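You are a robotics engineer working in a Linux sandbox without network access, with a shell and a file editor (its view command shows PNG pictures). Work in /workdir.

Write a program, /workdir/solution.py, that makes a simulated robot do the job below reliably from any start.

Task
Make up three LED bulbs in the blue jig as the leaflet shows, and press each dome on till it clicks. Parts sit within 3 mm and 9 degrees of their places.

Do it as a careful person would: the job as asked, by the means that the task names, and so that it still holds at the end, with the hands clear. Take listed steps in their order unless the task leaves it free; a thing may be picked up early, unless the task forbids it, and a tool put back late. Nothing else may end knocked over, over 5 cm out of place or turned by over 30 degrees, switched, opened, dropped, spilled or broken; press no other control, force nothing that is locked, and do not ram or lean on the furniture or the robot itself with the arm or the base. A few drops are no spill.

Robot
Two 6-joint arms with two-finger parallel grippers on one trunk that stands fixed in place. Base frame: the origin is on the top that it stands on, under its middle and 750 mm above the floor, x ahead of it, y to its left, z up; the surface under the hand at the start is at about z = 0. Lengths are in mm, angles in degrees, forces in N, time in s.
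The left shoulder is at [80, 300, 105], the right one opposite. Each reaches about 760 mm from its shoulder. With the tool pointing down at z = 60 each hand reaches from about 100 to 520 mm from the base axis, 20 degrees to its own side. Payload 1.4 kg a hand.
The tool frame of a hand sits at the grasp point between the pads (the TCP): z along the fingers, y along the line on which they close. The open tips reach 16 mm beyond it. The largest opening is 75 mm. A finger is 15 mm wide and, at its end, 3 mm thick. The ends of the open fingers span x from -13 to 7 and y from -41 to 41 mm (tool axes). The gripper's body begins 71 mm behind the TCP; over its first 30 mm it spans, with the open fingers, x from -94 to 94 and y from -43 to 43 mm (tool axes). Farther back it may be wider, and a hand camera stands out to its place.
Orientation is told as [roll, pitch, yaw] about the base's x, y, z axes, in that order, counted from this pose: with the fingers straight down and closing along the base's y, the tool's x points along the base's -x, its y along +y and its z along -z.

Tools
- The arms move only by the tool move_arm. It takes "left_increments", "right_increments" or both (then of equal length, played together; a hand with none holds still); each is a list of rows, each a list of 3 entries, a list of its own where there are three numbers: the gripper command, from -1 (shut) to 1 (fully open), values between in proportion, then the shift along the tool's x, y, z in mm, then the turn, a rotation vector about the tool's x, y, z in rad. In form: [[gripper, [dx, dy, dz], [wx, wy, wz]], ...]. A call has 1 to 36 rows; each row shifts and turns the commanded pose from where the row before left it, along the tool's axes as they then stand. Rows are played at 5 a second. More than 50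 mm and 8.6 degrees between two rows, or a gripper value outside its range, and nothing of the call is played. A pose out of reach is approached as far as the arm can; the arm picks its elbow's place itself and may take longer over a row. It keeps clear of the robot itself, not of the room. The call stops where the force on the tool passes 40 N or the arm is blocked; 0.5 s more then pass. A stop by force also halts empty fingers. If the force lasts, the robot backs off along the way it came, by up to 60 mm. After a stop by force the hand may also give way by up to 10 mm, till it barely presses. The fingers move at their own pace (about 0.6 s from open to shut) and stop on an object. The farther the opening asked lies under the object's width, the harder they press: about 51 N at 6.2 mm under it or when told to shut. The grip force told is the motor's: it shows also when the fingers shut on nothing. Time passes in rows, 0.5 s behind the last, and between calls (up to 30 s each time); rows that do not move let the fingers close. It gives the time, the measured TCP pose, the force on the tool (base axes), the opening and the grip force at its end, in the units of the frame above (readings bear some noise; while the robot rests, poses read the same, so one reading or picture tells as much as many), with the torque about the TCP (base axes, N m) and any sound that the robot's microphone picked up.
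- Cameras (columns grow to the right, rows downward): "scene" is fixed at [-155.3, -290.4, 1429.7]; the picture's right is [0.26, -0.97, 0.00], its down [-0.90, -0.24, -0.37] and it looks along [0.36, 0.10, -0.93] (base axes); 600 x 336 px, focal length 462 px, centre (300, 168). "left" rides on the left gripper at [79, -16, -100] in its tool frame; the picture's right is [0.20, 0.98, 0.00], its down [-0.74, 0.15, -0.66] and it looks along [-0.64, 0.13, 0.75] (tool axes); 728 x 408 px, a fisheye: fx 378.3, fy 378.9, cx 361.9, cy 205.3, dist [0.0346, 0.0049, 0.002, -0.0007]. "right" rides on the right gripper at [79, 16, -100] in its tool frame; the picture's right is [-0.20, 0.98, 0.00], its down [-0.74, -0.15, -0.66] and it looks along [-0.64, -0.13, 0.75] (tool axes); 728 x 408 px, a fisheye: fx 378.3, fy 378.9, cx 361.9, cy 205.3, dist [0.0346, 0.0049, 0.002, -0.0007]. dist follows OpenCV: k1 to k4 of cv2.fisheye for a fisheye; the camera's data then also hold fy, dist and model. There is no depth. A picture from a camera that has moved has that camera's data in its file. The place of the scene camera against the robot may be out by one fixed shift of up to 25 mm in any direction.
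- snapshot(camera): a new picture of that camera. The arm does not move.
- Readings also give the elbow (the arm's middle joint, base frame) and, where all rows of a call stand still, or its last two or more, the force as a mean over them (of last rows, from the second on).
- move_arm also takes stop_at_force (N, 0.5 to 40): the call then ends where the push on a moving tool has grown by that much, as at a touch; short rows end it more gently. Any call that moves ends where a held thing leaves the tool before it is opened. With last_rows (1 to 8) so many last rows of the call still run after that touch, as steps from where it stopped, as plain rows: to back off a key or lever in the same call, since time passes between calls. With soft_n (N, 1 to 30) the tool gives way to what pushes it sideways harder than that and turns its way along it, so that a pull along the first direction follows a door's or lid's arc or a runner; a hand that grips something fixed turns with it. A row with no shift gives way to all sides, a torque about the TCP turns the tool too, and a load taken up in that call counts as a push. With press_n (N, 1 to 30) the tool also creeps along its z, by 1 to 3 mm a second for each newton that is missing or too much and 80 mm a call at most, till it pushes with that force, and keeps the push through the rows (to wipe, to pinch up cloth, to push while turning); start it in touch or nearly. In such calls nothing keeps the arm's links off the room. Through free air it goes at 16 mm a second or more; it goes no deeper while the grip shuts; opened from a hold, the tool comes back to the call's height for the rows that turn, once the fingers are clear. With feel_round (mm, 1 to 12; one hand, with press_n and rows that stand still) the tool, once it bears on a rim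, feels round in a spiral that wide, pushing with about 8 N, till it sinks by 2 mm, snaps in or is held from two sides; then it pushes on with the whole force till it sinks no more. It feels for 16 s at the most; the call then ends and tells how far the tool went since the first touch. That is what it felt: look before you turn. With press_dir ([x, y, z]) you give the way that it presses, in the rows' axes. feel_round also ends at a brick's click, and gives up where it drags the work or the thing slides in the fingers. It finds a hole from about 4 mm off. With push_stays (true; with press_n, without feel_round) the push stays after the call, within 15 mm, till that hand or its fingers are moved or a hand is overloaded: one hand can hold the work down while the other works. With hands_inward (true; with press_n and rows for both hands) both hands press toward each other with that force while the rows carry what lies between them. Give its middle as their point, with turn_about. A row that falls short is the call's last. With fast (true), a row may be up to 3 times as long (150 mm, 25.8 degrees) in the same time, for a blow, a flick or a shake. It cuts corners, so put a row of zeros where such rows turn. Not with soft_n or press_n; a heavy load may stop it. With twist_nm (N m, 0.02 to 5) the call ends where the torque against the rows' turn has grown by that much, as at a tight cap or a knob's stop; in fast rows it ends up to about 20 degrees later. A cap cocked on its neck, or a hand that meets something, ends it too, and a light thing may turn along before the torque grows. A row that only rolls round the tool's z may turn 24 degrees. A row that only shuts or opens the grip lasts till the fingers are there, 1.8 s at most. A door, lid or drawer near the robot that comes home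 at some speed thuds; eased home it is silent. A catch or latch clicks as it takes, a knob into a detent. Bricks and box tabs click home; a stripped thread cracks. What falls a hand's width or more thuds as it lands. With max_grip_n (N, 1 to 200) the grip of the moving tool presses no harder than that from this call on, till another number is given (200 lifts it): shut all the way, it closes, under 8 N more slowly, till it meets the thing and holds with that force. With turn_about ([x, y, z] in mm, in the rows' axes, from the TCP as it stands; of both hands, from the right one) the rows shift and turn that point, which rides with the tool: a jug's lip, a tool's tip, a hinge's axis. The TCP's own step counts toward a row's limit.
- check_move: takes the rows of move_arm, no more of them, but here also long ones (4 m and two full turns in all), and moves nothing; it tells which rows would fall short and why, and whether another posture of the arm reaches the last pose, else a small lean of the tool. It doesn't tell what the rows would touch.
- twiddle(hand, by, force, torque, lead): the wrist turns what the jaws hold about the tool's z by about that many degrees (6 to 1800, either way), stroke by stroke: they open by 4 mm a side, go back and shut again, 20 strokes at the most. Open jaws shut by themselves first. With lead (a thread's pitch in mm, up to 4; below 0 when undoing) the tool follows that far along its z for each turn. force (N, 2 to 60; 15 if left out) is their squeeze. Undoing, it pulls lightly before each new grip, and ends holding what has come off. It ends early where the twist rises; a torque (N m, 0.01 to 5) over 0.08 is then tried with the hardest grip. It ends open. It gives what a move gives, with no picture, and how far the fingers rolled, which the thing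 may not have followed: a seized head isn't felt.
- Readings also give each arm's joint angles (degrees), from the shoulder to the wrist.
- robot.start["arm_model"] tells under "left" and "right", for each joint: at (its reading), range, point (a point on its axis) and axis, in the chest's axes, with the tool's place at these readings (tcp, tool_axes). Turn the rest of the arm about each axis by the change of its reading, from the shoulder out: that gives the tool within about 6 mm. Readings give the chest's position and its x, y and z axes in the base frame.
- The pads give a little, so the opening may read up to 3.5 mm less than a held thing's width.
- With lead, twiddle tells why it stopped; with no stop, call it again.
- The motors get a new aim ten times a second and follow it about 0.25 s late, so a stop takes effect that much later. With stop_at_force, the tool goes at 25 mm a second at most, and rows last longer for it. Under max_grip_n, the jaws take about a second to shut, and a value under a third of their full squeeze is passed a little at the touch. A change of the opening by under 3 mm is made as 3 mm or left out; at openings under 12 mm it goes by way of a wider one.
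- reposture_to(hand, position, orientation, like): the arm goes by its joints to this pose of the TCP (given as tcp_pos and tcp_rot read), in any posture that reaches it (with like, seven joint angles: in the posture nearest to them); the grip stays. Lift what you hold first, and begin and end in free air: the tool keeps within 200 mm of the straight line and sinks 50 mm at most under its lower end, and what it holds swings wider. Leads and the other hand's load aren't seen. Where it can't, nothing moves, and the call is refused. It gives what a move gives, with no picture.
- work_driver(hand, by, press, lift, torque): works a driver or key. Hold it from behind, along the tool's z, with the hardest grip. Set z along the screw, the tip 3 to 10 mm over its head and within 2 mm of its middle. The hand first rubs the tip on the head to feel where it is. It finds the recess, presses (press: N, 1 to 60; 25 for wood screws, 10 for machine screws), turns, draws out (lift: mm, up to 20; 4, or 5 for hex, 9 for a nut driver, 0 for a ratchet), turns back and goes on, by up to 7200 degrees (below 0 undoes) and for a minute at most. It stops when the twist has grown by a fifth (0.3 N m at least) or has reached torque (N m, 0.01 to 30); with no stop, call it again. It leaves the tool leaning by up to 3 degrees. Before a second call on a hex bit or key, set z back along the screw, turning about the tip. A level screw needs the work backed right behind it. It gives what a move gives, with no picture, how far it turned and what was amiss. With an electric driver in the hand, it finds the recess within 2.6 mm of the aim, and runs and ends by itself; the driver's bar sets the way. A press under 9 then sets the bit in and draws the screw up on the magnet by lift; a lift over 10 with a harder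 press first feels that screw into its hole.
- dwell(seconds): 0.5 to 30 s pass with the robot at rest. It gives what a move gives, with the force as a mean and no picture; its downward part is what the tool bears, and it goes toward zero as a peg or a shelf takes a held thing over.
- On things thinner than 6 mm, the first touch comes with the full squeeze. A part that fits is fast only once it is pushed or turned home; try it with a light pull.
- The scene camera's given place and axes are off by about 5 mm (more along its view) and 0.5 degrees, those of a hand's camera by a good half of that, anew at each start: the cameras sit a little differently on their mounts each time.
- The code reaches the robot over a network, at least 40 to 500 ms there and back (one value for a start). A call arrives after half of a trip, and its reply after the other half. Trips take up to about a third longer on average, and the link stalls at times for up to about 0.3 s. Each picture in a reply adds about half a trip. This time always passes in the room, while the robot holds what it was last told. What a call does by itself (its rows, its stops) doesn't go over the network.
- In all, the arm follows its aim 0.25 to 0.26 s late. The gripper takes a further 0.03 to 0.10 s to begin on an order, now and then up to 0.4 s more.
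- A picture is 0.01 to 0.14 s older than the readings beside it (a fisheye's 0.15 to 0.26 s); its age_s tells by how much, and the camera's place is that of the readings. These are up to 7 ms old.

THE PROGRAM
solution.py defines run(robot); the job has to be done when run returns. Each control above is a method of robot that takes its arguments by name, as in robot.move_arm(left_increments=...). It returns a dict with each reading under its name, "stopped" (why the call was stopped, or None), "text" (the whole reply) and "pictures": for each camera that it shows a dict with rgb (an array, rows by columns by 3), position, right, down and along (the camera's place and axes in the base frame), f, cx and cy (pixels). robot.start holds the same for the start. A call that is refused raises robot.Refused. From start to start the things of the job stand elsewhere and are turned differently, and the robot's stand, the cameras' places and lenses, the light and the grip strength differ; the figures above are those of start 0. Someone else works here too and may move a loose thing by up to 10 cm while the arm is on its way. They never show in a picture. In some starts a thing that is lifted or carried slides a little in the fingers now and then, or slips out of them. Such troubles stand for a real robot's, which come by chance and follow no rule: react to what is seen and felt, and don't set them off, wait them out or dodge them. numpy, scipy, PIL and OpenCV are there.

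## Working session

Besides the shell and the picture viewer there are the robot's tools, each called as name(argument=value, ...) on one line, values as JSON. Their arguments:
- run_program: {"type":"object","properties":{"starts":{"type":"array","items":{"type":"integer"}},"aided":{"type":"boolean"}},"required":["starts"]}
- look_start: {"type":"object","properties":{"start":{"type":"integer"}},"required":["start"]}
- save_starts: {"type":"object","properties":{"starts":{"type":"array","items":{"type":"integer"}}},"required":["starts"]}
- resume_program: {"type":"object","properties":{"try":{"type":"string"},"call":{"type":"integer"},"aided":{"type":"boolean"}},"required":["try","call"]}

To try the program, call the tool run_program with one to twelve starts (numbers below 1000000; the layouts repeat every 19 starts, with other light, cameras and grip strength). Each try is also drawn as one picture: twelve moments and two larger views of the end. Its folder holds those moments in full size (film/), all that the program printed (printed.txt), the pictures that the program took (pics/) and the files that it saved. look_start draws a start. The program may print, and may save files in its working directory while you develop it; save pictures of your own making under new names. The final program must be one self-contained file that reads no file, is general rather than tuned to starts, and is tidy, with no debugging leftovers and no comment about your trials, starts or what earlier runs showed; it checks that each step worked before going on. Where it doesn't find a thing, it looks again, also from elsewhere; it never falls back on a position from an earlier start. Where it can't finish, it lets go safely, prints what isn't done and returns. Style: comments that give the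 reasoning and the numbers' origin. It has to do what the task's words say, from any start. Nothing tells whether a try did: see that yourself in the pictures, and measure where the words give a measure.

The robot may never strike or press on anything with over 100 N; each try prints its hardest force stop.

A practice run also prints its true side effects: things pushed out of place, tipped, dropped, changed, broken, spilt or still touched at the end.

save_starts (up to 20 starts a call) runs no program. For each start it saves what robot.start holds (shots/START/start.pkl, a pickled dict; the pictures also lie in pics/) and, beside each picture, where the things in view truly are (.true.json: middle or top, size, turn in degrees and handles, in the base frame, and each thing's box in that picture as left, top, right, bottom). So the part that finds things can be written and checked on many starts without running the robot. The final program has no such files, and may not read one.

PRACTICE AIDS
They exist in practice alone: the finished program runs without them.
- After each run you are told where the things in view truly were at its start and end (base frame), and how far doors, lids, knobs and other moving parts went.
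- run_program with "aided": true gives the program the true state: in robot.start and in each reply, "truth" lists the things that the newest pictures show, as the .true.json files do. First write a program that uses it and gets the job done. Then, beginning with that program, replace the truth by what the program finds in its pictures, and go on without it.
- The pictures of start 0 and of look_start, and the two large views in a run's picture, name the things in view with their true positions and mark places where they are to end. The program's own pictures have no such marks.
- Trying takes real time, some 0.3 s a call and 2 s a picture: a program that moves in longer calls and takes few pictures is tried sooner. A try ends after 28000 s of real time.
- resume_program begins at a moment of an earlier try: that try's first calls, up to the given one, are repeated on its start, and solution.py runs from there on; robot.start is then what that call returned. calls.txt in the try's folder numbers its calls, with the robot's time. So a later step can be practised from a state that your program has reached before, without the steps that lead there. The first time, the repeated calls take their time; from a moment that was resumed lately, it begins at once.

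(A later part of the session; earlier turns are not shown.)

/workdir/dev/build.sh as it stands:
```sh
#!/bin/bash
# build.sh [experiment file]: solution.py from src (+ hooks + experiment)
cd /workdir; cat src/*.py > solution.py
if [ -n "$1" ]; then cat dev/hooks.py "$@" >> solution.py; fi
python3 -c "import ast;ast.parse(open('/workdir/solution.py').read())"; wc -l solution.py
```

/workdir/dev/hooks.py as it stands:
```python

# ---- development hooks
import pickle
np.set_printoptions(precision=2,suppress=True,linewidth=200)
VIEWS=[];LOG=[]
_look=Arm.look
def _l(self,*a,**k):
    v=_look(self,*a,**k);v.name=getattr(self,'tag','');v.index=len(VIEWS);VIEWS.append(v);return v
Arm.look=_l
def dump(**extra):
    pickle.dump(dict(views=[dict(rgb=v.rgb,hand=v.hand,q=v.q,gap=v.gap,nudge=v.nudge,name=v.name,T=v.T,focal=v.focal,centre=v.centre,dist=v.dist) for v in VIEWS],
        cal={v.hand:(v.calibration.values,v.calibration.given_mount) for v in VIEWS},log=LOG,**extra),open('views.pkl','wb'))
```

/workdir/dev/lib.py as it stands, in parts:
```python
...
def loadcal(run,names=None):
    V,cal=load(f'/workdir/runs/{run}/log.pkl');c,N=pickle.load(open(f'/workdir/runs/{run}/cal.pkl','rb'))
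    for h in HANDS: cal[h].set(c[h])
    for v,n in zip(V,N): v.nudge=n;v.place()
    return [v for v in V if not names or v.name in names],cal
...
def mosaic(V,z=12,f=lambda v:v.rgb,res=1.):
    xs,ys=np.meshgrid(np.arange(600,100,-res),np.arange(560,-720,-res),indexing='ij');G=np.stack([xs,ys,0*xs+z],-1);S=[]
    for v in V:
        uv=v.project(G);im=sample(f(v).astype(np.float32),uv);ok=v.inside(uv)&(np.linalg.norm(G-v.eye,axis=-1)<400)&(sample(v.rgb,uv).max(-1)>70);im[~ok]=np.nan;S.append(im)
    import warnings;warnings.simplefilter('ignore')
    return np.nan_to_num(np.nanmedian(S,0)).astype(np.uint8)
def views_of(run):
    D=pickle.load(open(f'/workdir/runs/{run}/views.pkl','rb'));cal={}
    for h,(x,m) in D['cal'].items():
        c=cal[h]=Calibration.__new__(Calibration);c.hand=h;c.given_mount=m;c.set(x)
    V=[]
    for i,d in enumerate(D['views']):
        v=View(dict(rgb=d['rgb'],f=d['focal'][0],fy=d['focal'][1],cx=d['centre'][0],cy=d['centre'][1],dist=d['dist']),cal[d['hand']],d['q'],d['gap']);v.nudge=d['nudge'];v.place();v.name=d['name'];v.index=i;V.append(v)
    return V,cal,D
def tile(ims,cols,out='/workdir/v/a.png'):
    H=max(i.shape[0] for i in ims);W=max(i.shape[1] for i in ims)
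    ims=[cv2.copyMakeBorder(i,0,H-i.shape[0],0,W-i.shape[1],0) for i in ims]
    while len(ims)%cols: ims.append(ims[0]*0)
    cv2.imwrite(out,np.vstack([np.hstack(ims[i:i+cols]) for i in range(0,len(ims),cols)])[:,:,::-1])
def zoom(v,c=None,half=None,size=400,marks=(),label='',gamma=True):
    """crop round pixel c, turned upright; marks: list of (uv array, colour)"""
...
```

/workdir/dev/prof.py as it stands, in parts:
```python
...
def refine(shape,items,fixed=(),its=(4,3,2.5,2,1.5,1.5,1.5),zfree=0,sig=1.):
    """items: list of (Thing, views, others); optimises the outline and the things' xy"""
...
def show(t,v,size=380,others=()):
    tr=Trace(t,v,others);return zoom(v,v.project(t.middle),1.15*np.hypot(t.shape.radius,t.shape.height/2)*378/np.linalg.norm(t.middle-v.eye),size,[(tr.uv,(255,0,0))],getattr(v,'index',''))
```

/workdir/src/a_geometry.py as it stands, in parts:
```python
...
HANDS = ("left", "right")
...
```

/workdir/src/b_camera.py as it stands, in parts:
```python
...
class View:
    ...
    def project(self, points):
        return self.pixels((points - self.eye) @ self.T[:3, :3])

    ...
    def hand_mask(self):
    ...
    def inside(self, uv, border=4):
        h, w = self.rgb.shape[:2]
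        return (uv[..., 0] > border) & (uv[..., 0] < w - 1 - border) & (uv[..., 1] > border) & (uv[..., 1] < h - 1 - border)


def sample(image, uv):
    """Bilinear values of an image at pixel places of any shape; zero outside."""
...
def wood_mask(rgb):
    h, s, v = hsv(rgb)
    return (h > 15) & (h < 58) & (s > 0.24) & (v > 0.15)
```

View /workdir/v/a.png

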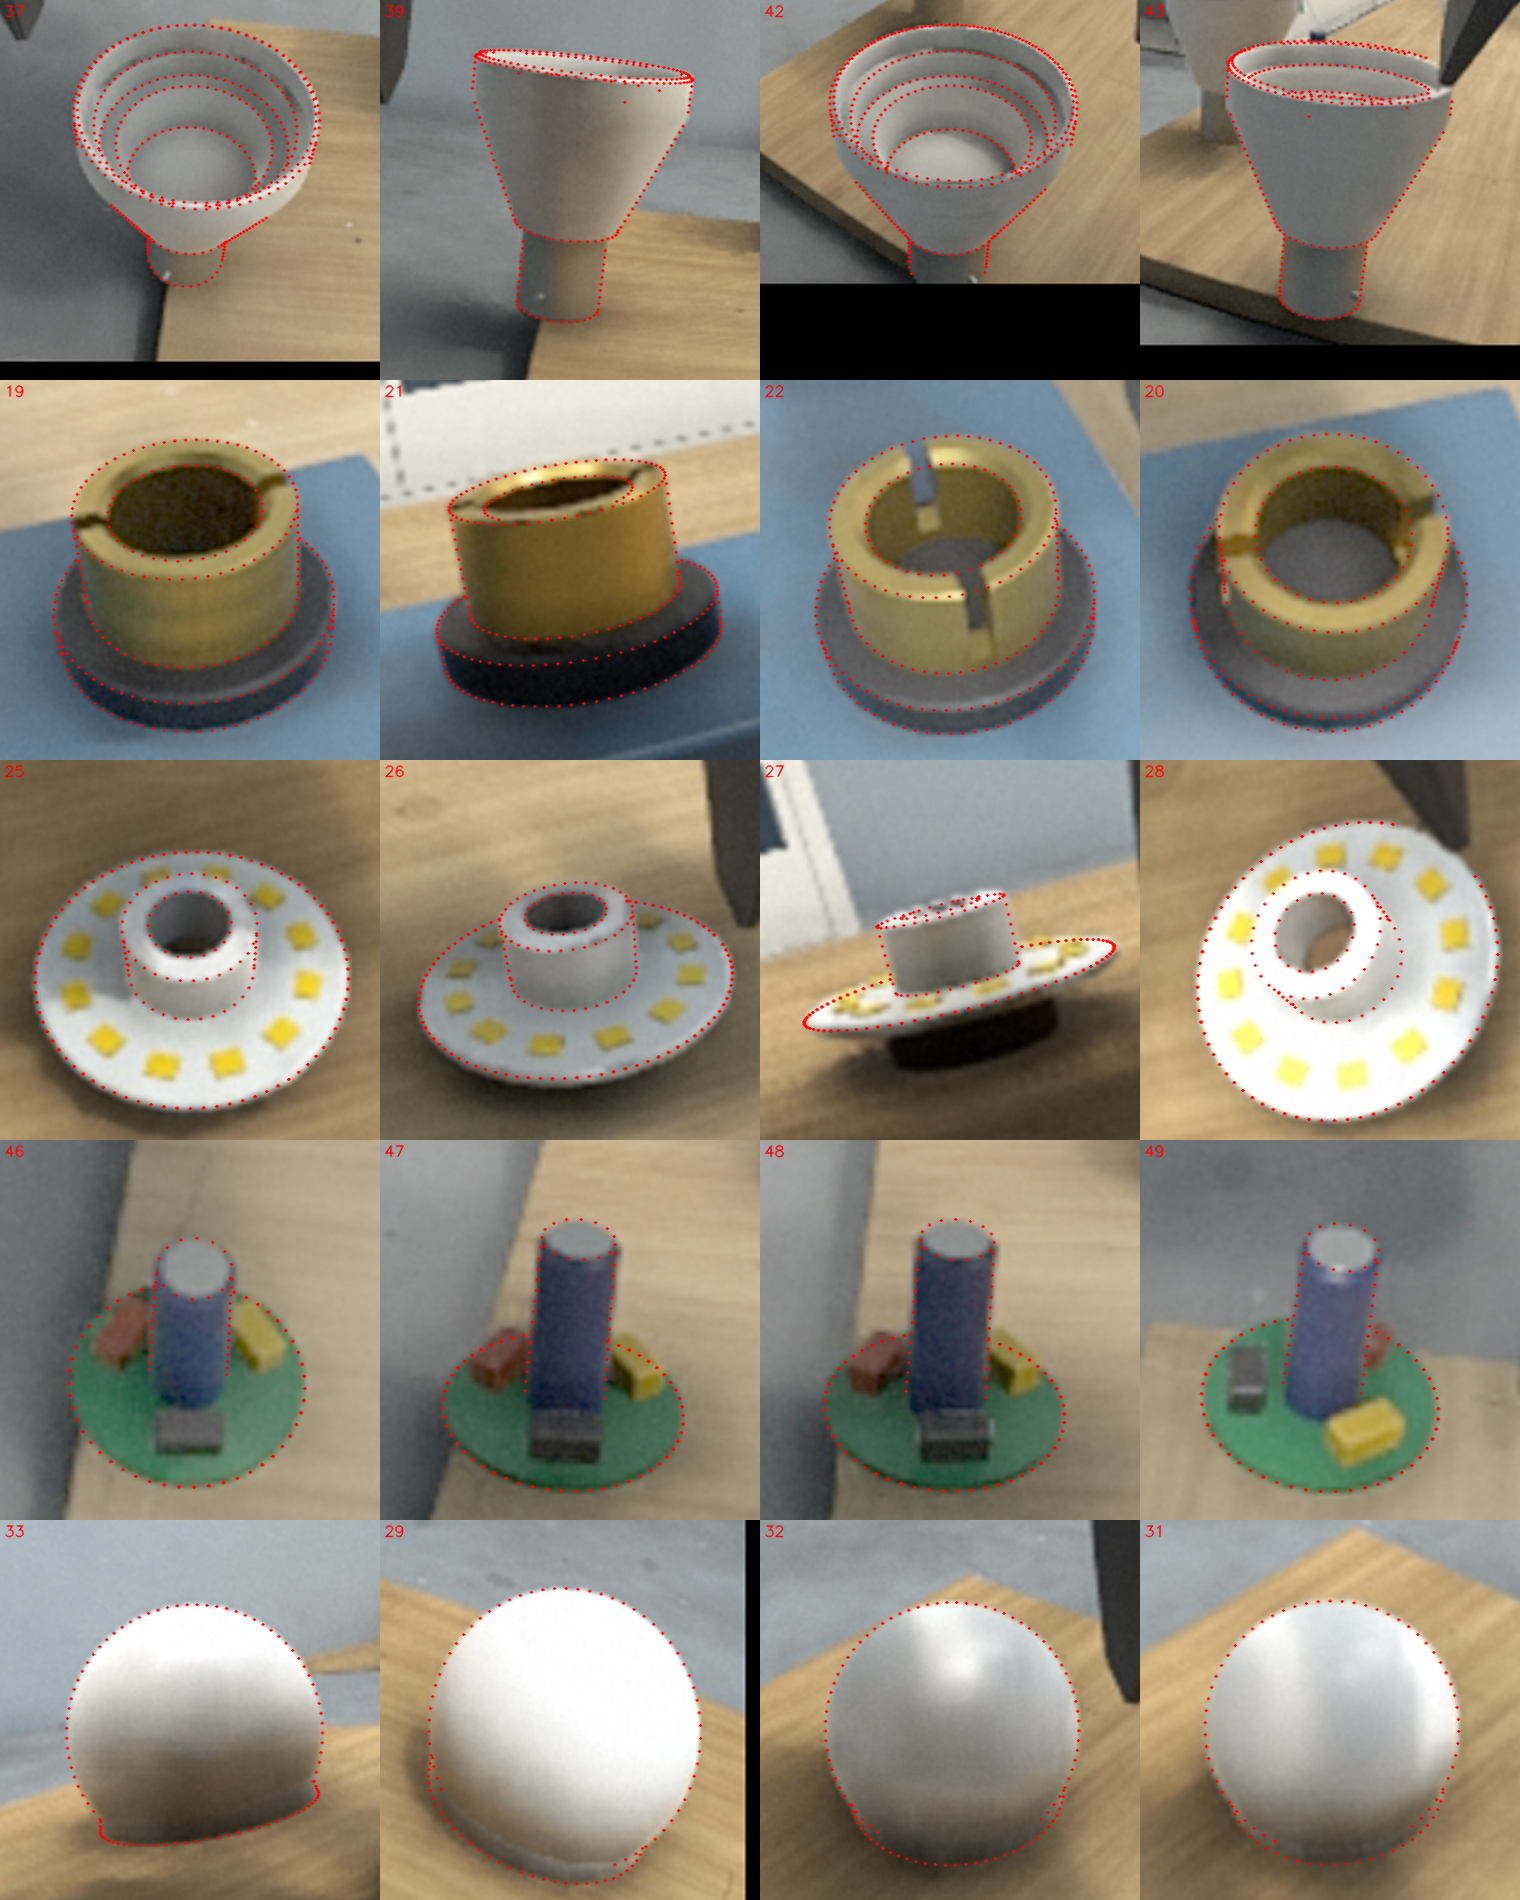

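```bash
cd /workdir
cat > /tmp/a.py <<'EOF'
exec(open('/workdir/dev/lib.py').read())
def balance(v): 
    return v.rgb
ims=[];tab=[]
for s in(1,2,5,6,8,13,16,17):
  V,cal=loadcal(f'006_start{s}',['survey'])
  for h in HANDS:
    W=np.vstack([v.rgb[::4,::4][wood_mask(v.rgb)[::4,::4]&(v.hand_mask()[::4,::4]==0)] for v in V if v.hand==h]).astype(float);w=np.median(W/W[:,1:2],0);print(s,h,w,np.median(W[:,1]))
    for v in V:
      if v.hand==h: v.bal=cv2.GaussianBlur(v.rgb.astype(np.float32),(0,0),1)*np.float32(np.array([1.25,1,.66])/w)
  if s in(1,5,16,17):
    xs,ys=np.meshgrid(np.arange(560,100,-3.),np.arange(540,-720,-3.),indexing='ij')
    for v in V:
        b=cv2.resize(v.bal[...,2],None,fx=.25,fy=.25,interpolation=cv2.INTER_AREA);m=cv2.resize(v.hand_mask(),None,fx=.25,fy=.25,interpolation=cv2.INTER_NEAREST)
        o=cv2.morphologyEx(np.where(m>0,0,b),cv2.MORPH_OPEN,cv2.getStructuringElement(cv2.MORPH_ELLIPSE,(31,31)))
        r,g,bb=cv2.split(v.bal);v.pale=((bb>.8*r)&(bb<1.06*r)&(g<1.08*r)&(g>.45*np.median(g[wood_mask(v.rgb)]) if wood_mask(v.rgb).any() else 60)).astype(np.float32)
        v.green=((g>1.15*r)&(g>1.08*bb)).astype(np.float32)
    row=[]
    for zs,cue in(((10,22,35,55),'pale'),((6,13,20),'green')):
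      A=[]
      for z in zs:
        G=np.stack([xs,ys,0*xs+z],-1);a=0;n=0
        for v in V:
            uv=v.project(G);ok=v.inside(uv)&(sample(v.hand_mask(),uv)==0)&(np.linalg.norm(G-v.eye,axis=-1)<420);a=a+ok*sample(getattr(v,cue),uv);n=n+ok
        A.append(a/(n+.7))
      row.append(np.max(A,0))
    ims+=[mosaic(V,12,res=3.)[13:13+154,7:7+420],(np.dstack([row[0],np.maximum(row[0],row[1]),row[0]])**2*255).astype(np.uint8)]
tile([cv2.resize(i,None,fx=2,fy=2) for i in ims],2)
EOF
python3 /tmp/a.py
```

```text
1 left [1.2  1.   0.71] 124.0
1 right [1.14 1.   0.73] 151.0
2 left [1.2  1.   0.69] 151.0
2 right [1.29 1.   0.67] 153.0
5 left [1.13 1.   0.72] 153.0
5 right [1.19 1.   0.7 ] 144.0
6 left [1.2  1.   0.72] 144.0
6 right [1.18 1.   0.72] 143.0
8 left [1.2  1.   0.69] 136.0
8 right [1.25 1.   0.7 ] 143.0
13 left [1.22 1.   0.69] 151.0
13 right [1.21 1.   0.7 ] 166.0
16 left [1.21 1.   0.71] 130.0
16 right [1.25 1.   0.68] 134.0
17 left [1.2  1.   0.69] 128.0
17 right [1.15 1.   0.71] 155.0
```

View /workdir/v/a.png

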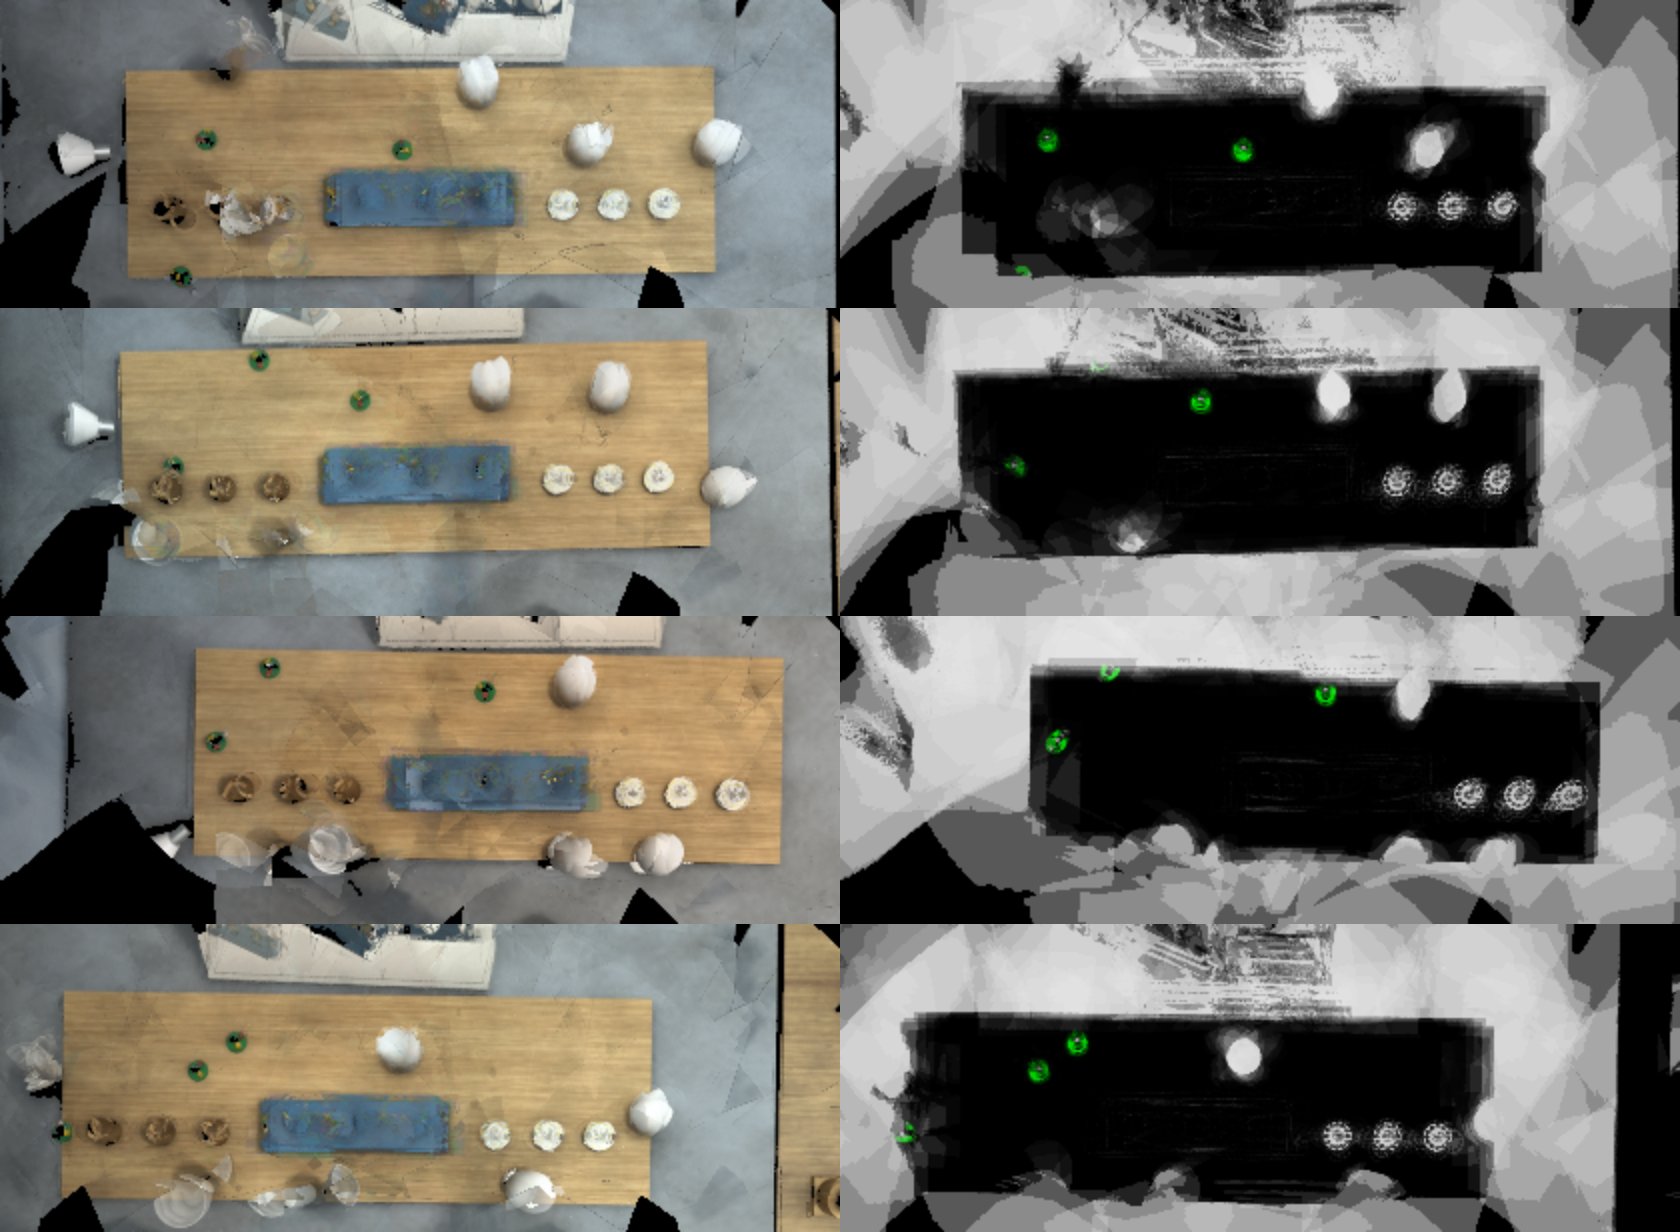

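```bash
cd /workdir; ls; ls src dev runs; wc -l src/*; cat dev/build.sh; cat src/a_geometry.py
```

```text
dev
pics
runs
shots
solution.py
src
start0
v
dev:
ba.py
ba2.py
base0.py
base1.py
build.sh
cam.py
cover.py
crop.py
e1.py
errfit.py
hooks.py
kin.py
kin0.py
lib.py
mont.py
prof.py
t1.py
t2.py
t3.py
t4.py
t5.py
t6.py
t7.py
t8.py

runs:
002_start1
003_start0
004_start0
005_start0
006_start1
006_start13
006_start16
006_start17
006_start2
006_start5
006_start6
006_start8
007_start0
008_start0
009_start0
010_start0

src:
a_geometry.py
b_camera.py
c_calibrate.py
d_shapes.py
f_arm.py
  172 src/a_geometry.py
  138 src/b_camera.py
  183 src/c_calibrate.py
  167 src/d_shapes.py
  113 src/f_arm.py
  773 total
#!/bin/bash
# build.sh [experiment file]: solution.py from src (+ hooks + experiment)
cd /workdir; cat src/*.py > solution.py
if [ -n "$1" ]; then cat dev/hooks.py "$@" >> solution.py; fi
python3 -c "import ast;ast.parse(open('/workdir/solution.py').read())"; wc -l solution.py
import cv2
import numpy as np
from scipy import ndimage

HANDS = ("left", "right")
EX, EY, EZ = np.eye(3)


# ---------------------------------------------------------------- geometry

def unit(v):
    v = np.asarray(v, float)
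    return v / (np.linalg.norm(v, axis=-1, keepdims=True) + 1e-12)


def rotation(rotvec):
    return cv2.Rodrigues(np.asarray(rotvec, float))[0]


def rotvec(R):
    w = np.array([R[2, 1] - R[1, 2], R[0, 2] - R[2, 0], R[1, 0] - R[0, 1]]) / 2
    s, c = np.linalg.norm(w), (np.trace(R) - 1) / 2
    return cv2.Rodrigues(R)[0].ravel() if s < 1e-6 and c < 0 else w * np.arctan2(s, c) / (s + 1e-15)


def turn(axis, degrees):
    return rotation(unit(axis) * np.radians(degrees))


def between(a, b):
    """The smallest rotation that takes direction a to direction b."""
    n = np.cross(a, b)
    if np.linalg.norm(n) < 1e-9:
        return np.eye(3) if np.dot(a, b) > 0 else turn(np.cross(a, [0.6, 0.8, 0.1]), 180)
    return rotation(unit(n) * np.arctan2(np.linalg.norm(n), np.dot(a, b)))


def angle(a, b):
    return float(np.degrees(np.arctan2(np.linalg.norm(np.cross(a, b)), np.dot(a, b))))


def bearing(v):
    return float(np.degrees(np.arctan2(v[1], v[0])))


def level(degrees):
    return np.array([np.cos(np.radians(degrees)), np.sin(np.radians(degrees)), 0.0])


def wrap(degrees, period=360.0):
    return (degrees + period / 2) % period - period / 2


def pose(R=None, p=(0, 0, 0)):
    T = np.eye(4)
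    T[:3, :3] = np.eye(3) if R is None else R
    T[:3, 3] = p
    return T


def inverse(T):
    return pose(T[:3, :3].T, -T[:3, :3].T @ T[:3, 3])


def apply(T, points):
    return np.asarray(points, float) @ T[:3, :3].T + T[:3, 3]


def shifted(T, by):
    return pose(T[:3, :3], T[:3, 3] + by)


def turned(T, R, about):
    return pose(R @ T[:3, :3], R @ (T[:3, 3] - about) + about)


def nudged(T, by):
    """T shifted by by[:3] (mm) and turned about its own origin by the rotation vector by[3:] (degrees)."""
    return pose(rotation(np.radians(by[3:])) @ T[:3, :3], T[:3, 3] + by[:3])


def nudge_from(A, B):
    return np.r_[B[:3, 3] - A[:3, 3], np.degrees(rotvec(B[:3, :3] @ A[:3, :3].T))]


def blend(A, B, t):
    return pose(A[:3, :3] @ rotation(t * rotvec(A[:3, :3].T @ B[:3, :3])), A[:3, 3] + t * (B[:3, 3] - A[:3, 3]))


def apart(A, B):
    """Distance (mm) and angle (degrees) between two poses."""
    return np.linalg.norm(A[:3, 3] - B[:3, 3]), np.degrees(np.linalg.norm(rotvec(A[:3, :3].T @ B[:3, :3])))


FINGERS_DOWN = np.diag([-1.0, 1.0, -1.0])


def tool_pose(p, heading, lean):
    """The tool at p, its camera looking toward `heading`, the fingers swung that way by `lean`."""
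    return pose(turn(EZ, heading) @ turn(EY, -lean) @ FINGERS_DOWN, p)


# -------------------------------------------------------------- kinematics
# Lengths and ranges are those of robot.start["arm_model"], turned back to zero readings.

JOINT_RANGE = np.array([[-148, 173], [-88, 118], [2, 175], [-88, 88], [2, 178], [-118, 118]], float)
INWARD = {"left": -1, "right": 1}
UPPER_ARM, FOREARM, ELBOW_KINK = 264.0, np.hypot(60, 245), np.arctan2(60, 245)
WRIST_LINK = 74.0
TCP_FROM_WRIST = np.array([44.0, 0.0, 166.3])


def arm_base(hand):
    return np.array([60.0, -300.0 * INWARD[hand], 105.0])


def links(hand, q):
    """Tool pose at the joint angles q, and the places of shoulder, elbow, forearm's end and wrist."""
    s = INWARD[hand]
    a, b, c, d, e, f = np.radians(q)
    out = np.array([np.cos(a), s * np.sin(a), 0.0])
    side = np.array([-out[1], out[0], 0.0])

    def along(t):
        return np.sin(t) * out + np.cos(t) * EZ

    shoulder = arm_base(hand) + 20 * out
    elbow = shoulder + UPPER_ARM * along(b)
    fore = elbow + FOREARM * along(b + c - ELBOW_KINK)
    wrist = fore + WRIST_LINK * along(b + c + d)
    z = np.sin(e) * along(b + c + d) + s * np.cos(e) * side
    x0 = along(b + c + d + np.pi / 2)
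    x = np.cos(f) * x0 + s * np.sin(f) * np.cross(z, x0)
    R = np.array([x, np.cross(z, x), z]).T
    return pose(R, wrist + R @ TCP_FROM_WRIST), np.array([shoulder, elbow, fore, wrist])


def forward(hand, q):
    return links(hand, q)[0]


def joints_for(hand, T):
    """Joint angles (elbow up) for a tool pose, whatever their ranges; None beyond the arm's length."""
    s = INWARD[hand]
    x, z = T[:3, 0], T[:3, 2]
    w = T[:3, 3] - T[:3, :3] @ TCP_FROM_WRIST - arm_base(hand)
    a = np.arctan2(w[1], w[0])
    out = np.array([np.cos(a), np.sin(a), 0.0])
    pitch = np.arctan2(z @ out, z[2]) % (2 * np.pi)
    e = np.arccos(np.clip(s * (z[1] * out[0] - z[0] * out[1]), -1, 1))
    r, h = w @ out - 20 - WRIST_LINK * np.sin(pitch), w[2] - WRIST_LINK * np.cos(pitch)
    cos = (r * r + h * h - UPPER_ARM ** 2 - FOREARM ** 2) / (2 * UPPER_ARM * FOREARM)
    if abs(cos) > 1:
        return None
    bend = np.arccos(cos)
    b = np.arctan2(r, h) - np.arctan2(FOREARM * np.sin(bend), UPPER_ARM + FOREARM * cos)
    c = bend + ELBOW_KINK
    x0 = np.cos(pitch) * out - np.sin(pitch) * EZ
    f = s * np.arctan2(-x0 @ T[:3, 1], x0 @ x)
    return np.degrees([s * a, b, c, pitch - b - c, e, f])


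def joint_room(q):
    """Degrees left to the nearest joint stop."""
    return -99.0 if q is None else float(np.min(np.minimum(q - JOINT_RANGE[:, 0], JOINT_RANGE[:, 1] - q)))


def read_pose(reply, hand):
    roll, pitch, yaw = reply[hand + "_tcp_rot"]
    return pose(turn(EZ, yaw) @ turn(EY, pitch) @ turn(EX, roll) @ FINGERS_DOWN, reply[hand + "_tcp_pos"])
```

```bash
cd /workdir; cat src/b_camera.py; cat src/d_shapes.py
```

```text
# ----------------------------------------------------------------- cameras

BOARD_TOP = 12.0


# A finger in slices, from the tip back: z, the x of its two edges, and its thickness (tool axes, mm).
FINGER = np.array([[13.5, -3, 6.5, 2], [-8, -23, 8.5, 5], [-30, -45, 14, 10], [-42, -62, 17, 13], [-56, -92, 21, 17], [-68, -92, 21, 17]])


def finger_blocks(gap):
    """The fingers and their carriages as convex blocks of corners, in tool axes."""
    slices = [[[x, side * (gap / 2 + t), z] for x in (x0, x1) for t in (0, thick)] for side in (1, -1) for z, x0, x1, thick in FINGER]
    blocks = [np.array(slices[k] + slices[k + 1]) for k in range(len(slices) - 1) if k != len(FINGER) - 1]
    return blocks + [np.array([[x, y, z] for x in (-94, 0) for y in (-45, 45) for z in (-57, -80)])]


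class Calibration:
    """How one arm truly stands against its readings: joint offsets, the foot's pose and the camera's seat."""

    # What is expected before any picture, and how far off that may be (degrees and mm, in the order of `values`).
    # The spreads are those stated for the robot; the feet lean back by most of a degree, as measured on the board.
    EXPECTED = np.array([0, 0.4, 0.5, 0, 0, 0, 0, 0, -2, 0, -0.85, 0, 0, 0, 0, 0, 0, 0])
    SPREAD = np.array([1.5, 0.7, 0.7, 3, 3, 3, 1, 1.5, 2, 0.2, 0.4, 0.01, 2, 2, 4, 0.25, 0.25, 0.25])

    def __init__(self, hand, start):
        self.hand = hand
        self.given_mount = inverse(read_pose(start, hand)) @ camera_pose(start["pictures"][hand])
        self.set(self.EXPECTED.copy())

    def set(self, values):
        self.values = values
        self.foot = nudged(pose(p=arm_base(self.hand)), values[6:12]) @ pose(p=-arm_base(self.hand))
        self.mount = self.given_mount @ nudged(pose(), values[12:])

    def tool(self, q):
        return self.foot @ forward(self.hand, q + self.values[:6])

    def joints(self, T):
        q = joints_for(self.hand, inverse(self.foot) @ T)
        return None if q is None else q - self.values[:6]


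def camera_pose(picture):
    u, _, vt = np.linalg.svd(np.array([picture["right"], picture["down"], picture["along"]], float).T)
    return pose(u @ vt, picture["position"])


class View:
    """A hand camera's picture with its fisheye model, placed by the arm's calibration and a nudge of its own."""

    def __init__(self, picture, calibration, q, gap):
        self.rgb = np.asarray(picture["rgb"], np.uint8)
        self.hand, self.calibration, self.q, self.gap = calibration.hand, calibration, q, gap
        self.focal = np.array([picture["f"], picture["fy"]], float)
        self.centre = np.array([picture["cx"], picture["cy"]], float)
        self.dist = np.asarray(picture["dist"], float)
        self.nudge = np.zeros(6)
        self._steepness = None
        self.place()

    def place(self):
        self.T = nudged(self.calibration.tool(self.q) @ self.calibration.mount, self.nudge)
        self.eye, self._hand = self.T[:3, 3], None

    def _stretch(self, t):
        k, t2 = self.dist, t * t
        return 1 + t2 * (k[0] + t2 * (k[1] + t2 * (k[2] + t2 * k[3])))

    def pixels(self, local):
        r = np.hypot(local[..., 0], local[..., 1]) + 1e-9
        t = np.minimum(np.arctan2(r, local[..., 2]), 1.5)
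        return local[..., :2] * (t * self._stretch(t) / r)[..., None] * self.focal + self.centre

    def project(self, points):
        return self.pixels((points - self.eye) @ self.T[:3, :3])

    def local_rays(self, uv):
        m = (np.asarray(uv, float) - self.centre) / self.focal
        t = d = np.hypot(m[..., 0], m[..., 1]) + 1e-12
        for _ in range(6):
            t = d / self._stretch(t)
        return np.concatenate([m * (np.sin(t) / d)[..., None], np.cos(t)[..., None]], -1)

    def rays(self, uv):
        return self.local_rays(uv) @ self.T[:3, :3].T

    def on_plane(self, uv, z):
        d = self.rays(uv)
        return self.eye + d * ((z - self.eye[2]) / np.minimum(d[..., 2], -1e-3))[..., None]

    def hand_mask(self):
        if self._hand is None:
            self._hand = np.zeros(self.rgb.shape[:2], np.uint8)
            for block in finger_blocks(self.gap):
                edges = np.linspace(block[:, None], block[None], 6).reshape(-1, 3)
                outline = cv2.convexHull(self.pixels(apply(inverse(self.calibration.mount), edges)).astype(np.int32))
                cv2.fillConvexPoly(self._hand, outline, 1)
            self._hand = cv2.dilate(self._hand, cv2.getStructuringElement(cv2.MORPH_ELLIPSE, (13, 13)))
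        return self._hand

    def steepness(self):
        """Per pixel: the two terms that give the squared colour slope in any direction, and the brightness around."""
        if self._steepness is None:
            rgb = cv2.GaussianBlur(self.rgb.astype(np.float32), (0, 0), 0.7)
            # Hue counts for more than brightness, which shadows change too.
            tones = rgb @ np.float32([[0.33, 1.0, 0.5], [0.34, 0.0, -1.0], [0.33, -1.0, 0.5]])
            x, y = cv2.Sobel(tones, -1, 1, 0, scale=1 / 8), cv2.Sobel(tones, -1, 0, 1, scale=1 / 8)
            self._steepness = np.dstack([(x * x - y * y).sum(-1), (2 * x * y).sum(-1), cv2.blur(tones[..., 0], (7, 7))])
        return self._steepness

    def shows(self, point, border=4):
        return bool(self.inside(self.project(point), border))

    def inside(self, uv, border=4):
        h, w = self.rgb.shape[:2]
        return (uv[..., 0] > border) & (uv[..., 0] < w - 1 - border) & (uv[..., 1] > border) & (uv[..., 1] < h - 1 - border)


def sample(image, uv):
    """Bilinear values of an image at pixel places of any shape; zero outside."""
    flat = np.asarray(uv, np.float32).reshape(-1, 2)
    count = len(flat)
    flat = np.vstack([flat, np.zeros((-count % 512 + 512, 2), np.float32)]).reshape(-1, 512, 2)
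    values = cv2.remap(image, flat, None, cv2.INTER_LINEAR)
    return values.reshape((-1,) + image.shape[2:])[:count].reshape(uv.shape[:-1] + image.shape[2:])


def hsv(rgb):
    """Hue (degrees), saturation and value (0 to 1) of a lightly smoothed picture."""
    h, s, v = cv2.split(cv2.cvtColor(cv2.GaussianBlur(rgb.astype(np.float32) / 255, (0, 0), 1.0), cv2.COLOR_RGB2HSV))
    return h, s, v


def wood_mask(rgb):
    h, s, v = hsv(rgb)
    return (h > 15) & (h < 58) & (s > 0.24) & (v > 0.15)


# ------------------------------------------------------------------ shapes

class Shape:
    """A turned part. Its outline runs from the axis at the bottom round the outside to the axis at the top."""

    CELL = 0.25  # mm per cell of the table of distances
    MARGIN = 30  # mm round the part that the table covers

    def __init__(self, name, outline, rings, walls, ball=None):
        """`rings` are the corners that show as edges, `walls` the sides that show in silhouette, `ball` (height, radius)."""
        self.name, self.outline, self.rings, self.walls, self.ball = name, np.array(outline, float), rings, walls, ball
        self.radius, self.height = self.outline.max(0)
        if ball:
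            self.radius, self.height = ball[1], sum(ball)
        cells = np.zeros((int((self.height + 2 * self.MARGIN) / self.CELL), int((self.radius + self.MARGIN) / self.CELL)), np.uint8)
        cv2.fillPoly(cells, [np.round((self.outline + [0, self.MARGIN]) / self.CELL).astype(np.int32)], 1)
        if ball:
            cv2.circle(cells, (0, round((ball[0] + self.MARGIN) / self.CELL)), round(ball[1] / self.CELL), 1, -1)
            cells[:round(self.MARGIN / self.CELL)] = 0
        self.table = self.CELL * (ndimage.distance_transform_edt(1 - cells) - ndimage.distance_transform_edt(cells))

    def distance(self, local):
        """Signed distance to the surface, and at least MARGIN where it is more."""
        row = np.clip((local[..., 2] + self.MARGIN) / self.CELL + 0.5, 0, self.table.shape[0] - 1)
        column = np.minimum(np.hypot(local[..., 0], local[..., 1]) / self.CELL + 0.5, self.table.shape[1] - 1)
        return self.table[row.astype(int), column.astype(int)]

    def hides(self, points, eye):
        """Which points the part hides from the eye (both in its own frame)."""
        rays = unit(eye - points)
        nearest = np.sum(([0, 0, self.height / 2] - points) * rays, -1)
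        half = np.hypot(self.radius, self.height / 2)
        along = np.maximum(nearest[:, None] + np.arange(-half, half, 1.5), 1.0)
        return (self.distance(points[:, None] + along[..., None] * rays[:, None]) < -0.45).any(1)

    def contour(self, eye, spacing):
        """Points and tangents of the edges that the eye sees (in the part's frame), about `spacing` mm apart."""
        points, tangents = [], []

        def circle(centre, radius, R=np.eye(3)):
            a = np.linspace(0, 2 * np.pi, max(int(2 * np.pi * radius / spacing), 12), endpoint=False)
            points.append(centre + radius * np.c_[np.cos(a), np.sin(a), 0 * a] @ R.T)
            tangents.append(np.c_[-np.sin(a), np.cos(a), 0 * a] @ R.T)

        for r, z in self.outline[self.rings]:
            circle(z * EZ, r)
        for k in self.walls:
            (r0, z0), (r1, z1) = self.outline[k:k + 2]
            cos = (r0 + (r1 - r0) / (z1 - z0) * (eye[2] - z0)) / (np.hypot(eye[0], eye[1]) + 1e-9)
            for side in (1, -1) if abs(cos) < 1 else ():
                out = level(bearing(eye) + side * np.degrees(np.arccos(cos)))
                a, b = r0 * out + z0 * EZ, r1 * out + z1 * EZ
                points.append(np.linspace(a, b, int(np.linalg.norm(b - a) / spacing) + 3)[1:-1])
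                tangents.append(np.tile(unit(b - a), (len(points[-1]), 1)))
        if self.ball:
            sight = eye - self.ball[0] * EZ
            sine = min(self.ball[1] / np.linalg.norm(sight), 0.99)
            circle(self.ball[0] * EZ + sight * sine ** 2, self.ball[1] * np.sqrt(1 - sine ** 2), between(EZ, unit(sight)))
        points, tangents = np.vstack(points), np.vstack(tangents)
        seen = ~self.hides(points, eye) & (self.distance(points) < 0.6)
        return points[seen], tangents[seen]


class Thing:
    """A shape at a pose."""

    def __init__(self, shape, T):
        self.shape, self.T = shape, T

    @property
    def axis(self):
        return self.T[:3, 2]

    @property
    def tilt(self):
        return angle(self.axis, EZ)

    @property
    def middle(self):
        return self.at(self.shape.height / 2)

    def at(self, height):
        return self.T[:3, 3] + height * self.axis

    def distance(self, points):
        return self.shape.distance(apply(inverse(self.T), points))

    def hides(self, points, eye):
        back = inverse(self.T)
        return self.shape.hides(apply(back, points), apply(back, eye))

    def contour(self, view):
        spacing = 4.0 * np.linalg.norm(self.T[:3, 3] - view.eye) / view.focal[0]  # a point every four pixels
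        points, tangents = self.shape.contour(apply(inverse(self.T), view.eye), spacing)
        return apply(self.T, points), tangents @ self.T[:3, :3].T


# ------------------------------------------------------------ edge fitting

class Trace:
    """A thing's edges as one picture should show them."""

    def __init__(self, thing, view, others):
        points, tangents = thing.contour(view)
        uv = view.project(points)
        seen = view.inside(uv) & (sample(view.hand_mask(), uv) == 0)
        for other in others:
            if np.any(seen) and angle(other.middle - view.eye, thing.middle - view.eye) < 45:
                seen[seen] = ~other.hides(points[seen], view.eye)
        self.view, self.share, self.points, self.uv = view, np.mean(seen) if len(seen) else 0.0, points[seen], uv[seen]
        along = unit(view.project(self.points + 0.1 * tangents[seen]) - self.uv)
        self.across = np.c_[-along[:, 1], along[:, 0]]
        # How many pixels each edge moves across itself when the thing is nudged.
        shift = np.stack([np.sum((view.project(self.points + 0.1 * e) - self.uv) * self.across, 1) / 0.1 for e in np.eye(3)], 1)
        self.slopes = np.c_[shift, np.radians(np.cross(self.points - thing.middle, shift))]

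    def strength(self, offsets):
        """Contrast of like-running edges at these pixel offsets across each edge, from 0 (none) toward 1."""
        steep = sample(self.view.steepness(), self.uv[:, None] + offsets[..., None] * self.across[:, None])
        x, y = self.across.T
        contrast = np.sqrt(np.maximum(steep[..., 0] * (x * x - y * y)[:, None] + steep[..., 1] * (2 * x * y)[:, None], 0))
        return contrast / (contrast + 0.05 * (40 + steep[:, steep.shape[1] // 2, 2:]))

    def edges(self, reach):
        """Offset of the likeliest edge within `reach` pixels of each point, and its strength."""
        offsets = np.arange(-np.ceil(reach) - 1, np.ceil(reach) + 2)
        s = self.strength(offsets[None])
        peaks = np.where((s[:, 1:-1] >= s[:, :-2]) & (s[:, 1:-1] > s[:, 2:]), s[:, 1:-1], 0)
        k, n = np.argmax(peaks ** 2 * np.exp(-(offsets[1:-1] / reach) ** 2), 1), np.arange(len(s))
        a, b, c = (s[n, k + i] / (1 - s[n, k + i]) for i in range(3))
        return offsets[k + 1] + np.clip((a - c) / (2 * np.minimum(a - 2 * b + c, -1e-9)), -0.5, 0.5), peaks[n, k]


def traces(thing, views, others):
    found = [Trace(thing, view, others) for view in views if view.shows(thing.middle, -40)]
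    return [trace for trace in found if len(trace.uv) >= 8]


def move_thing(thing, by):
    thing.T = shifted(turned(thing.T, rotation(np.radians(by[3:])), thing.middle), by[:3])


def fit(thing, views, freedom, others=(), reaches=(6, 4, 3, 2, 1.5)):
    """Moves a thing onto its edges in these views; `freedom` is how far it may be off (three mm, three degrees)."""
    prior, moved = np.maximum(freedom, 1e-3) ** -2.0, np.zeros(6)
    for reach in reaches:
        found = traces(thing, views, others)
        if not found:
            return
        offsets, strength = np.hstack([trace.edges(reach) for trace in found])
        J, step = np.vstack([trace.slopes for trace in found]), np.zeros(6)
        for _ in range(4):
            weighted = J.T * strength ** 2 / ((reach / 3) ** 2 + (offsets - J @ step) ** 2)
            step = np.linalg.solve(weighted @ J + np.diag(prior), weighted @ offsets - prior * moved)
        move_thing(thing, step)
        moved += step


def support(thing, views, others=()):
    """For each view that shows enough of the thing: the share of its edges that the picture bears out."""
    shares = []
    for trace in traces(thing, views, others):
        if trace.share > 0.4:
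            offsets, strength = trace.edges(2)
            shares.append(np.mean(np.clip((strength - 0.25) / 0.25, 0, 1) * (abs(offsets) < 1.2)))
    return shares
```

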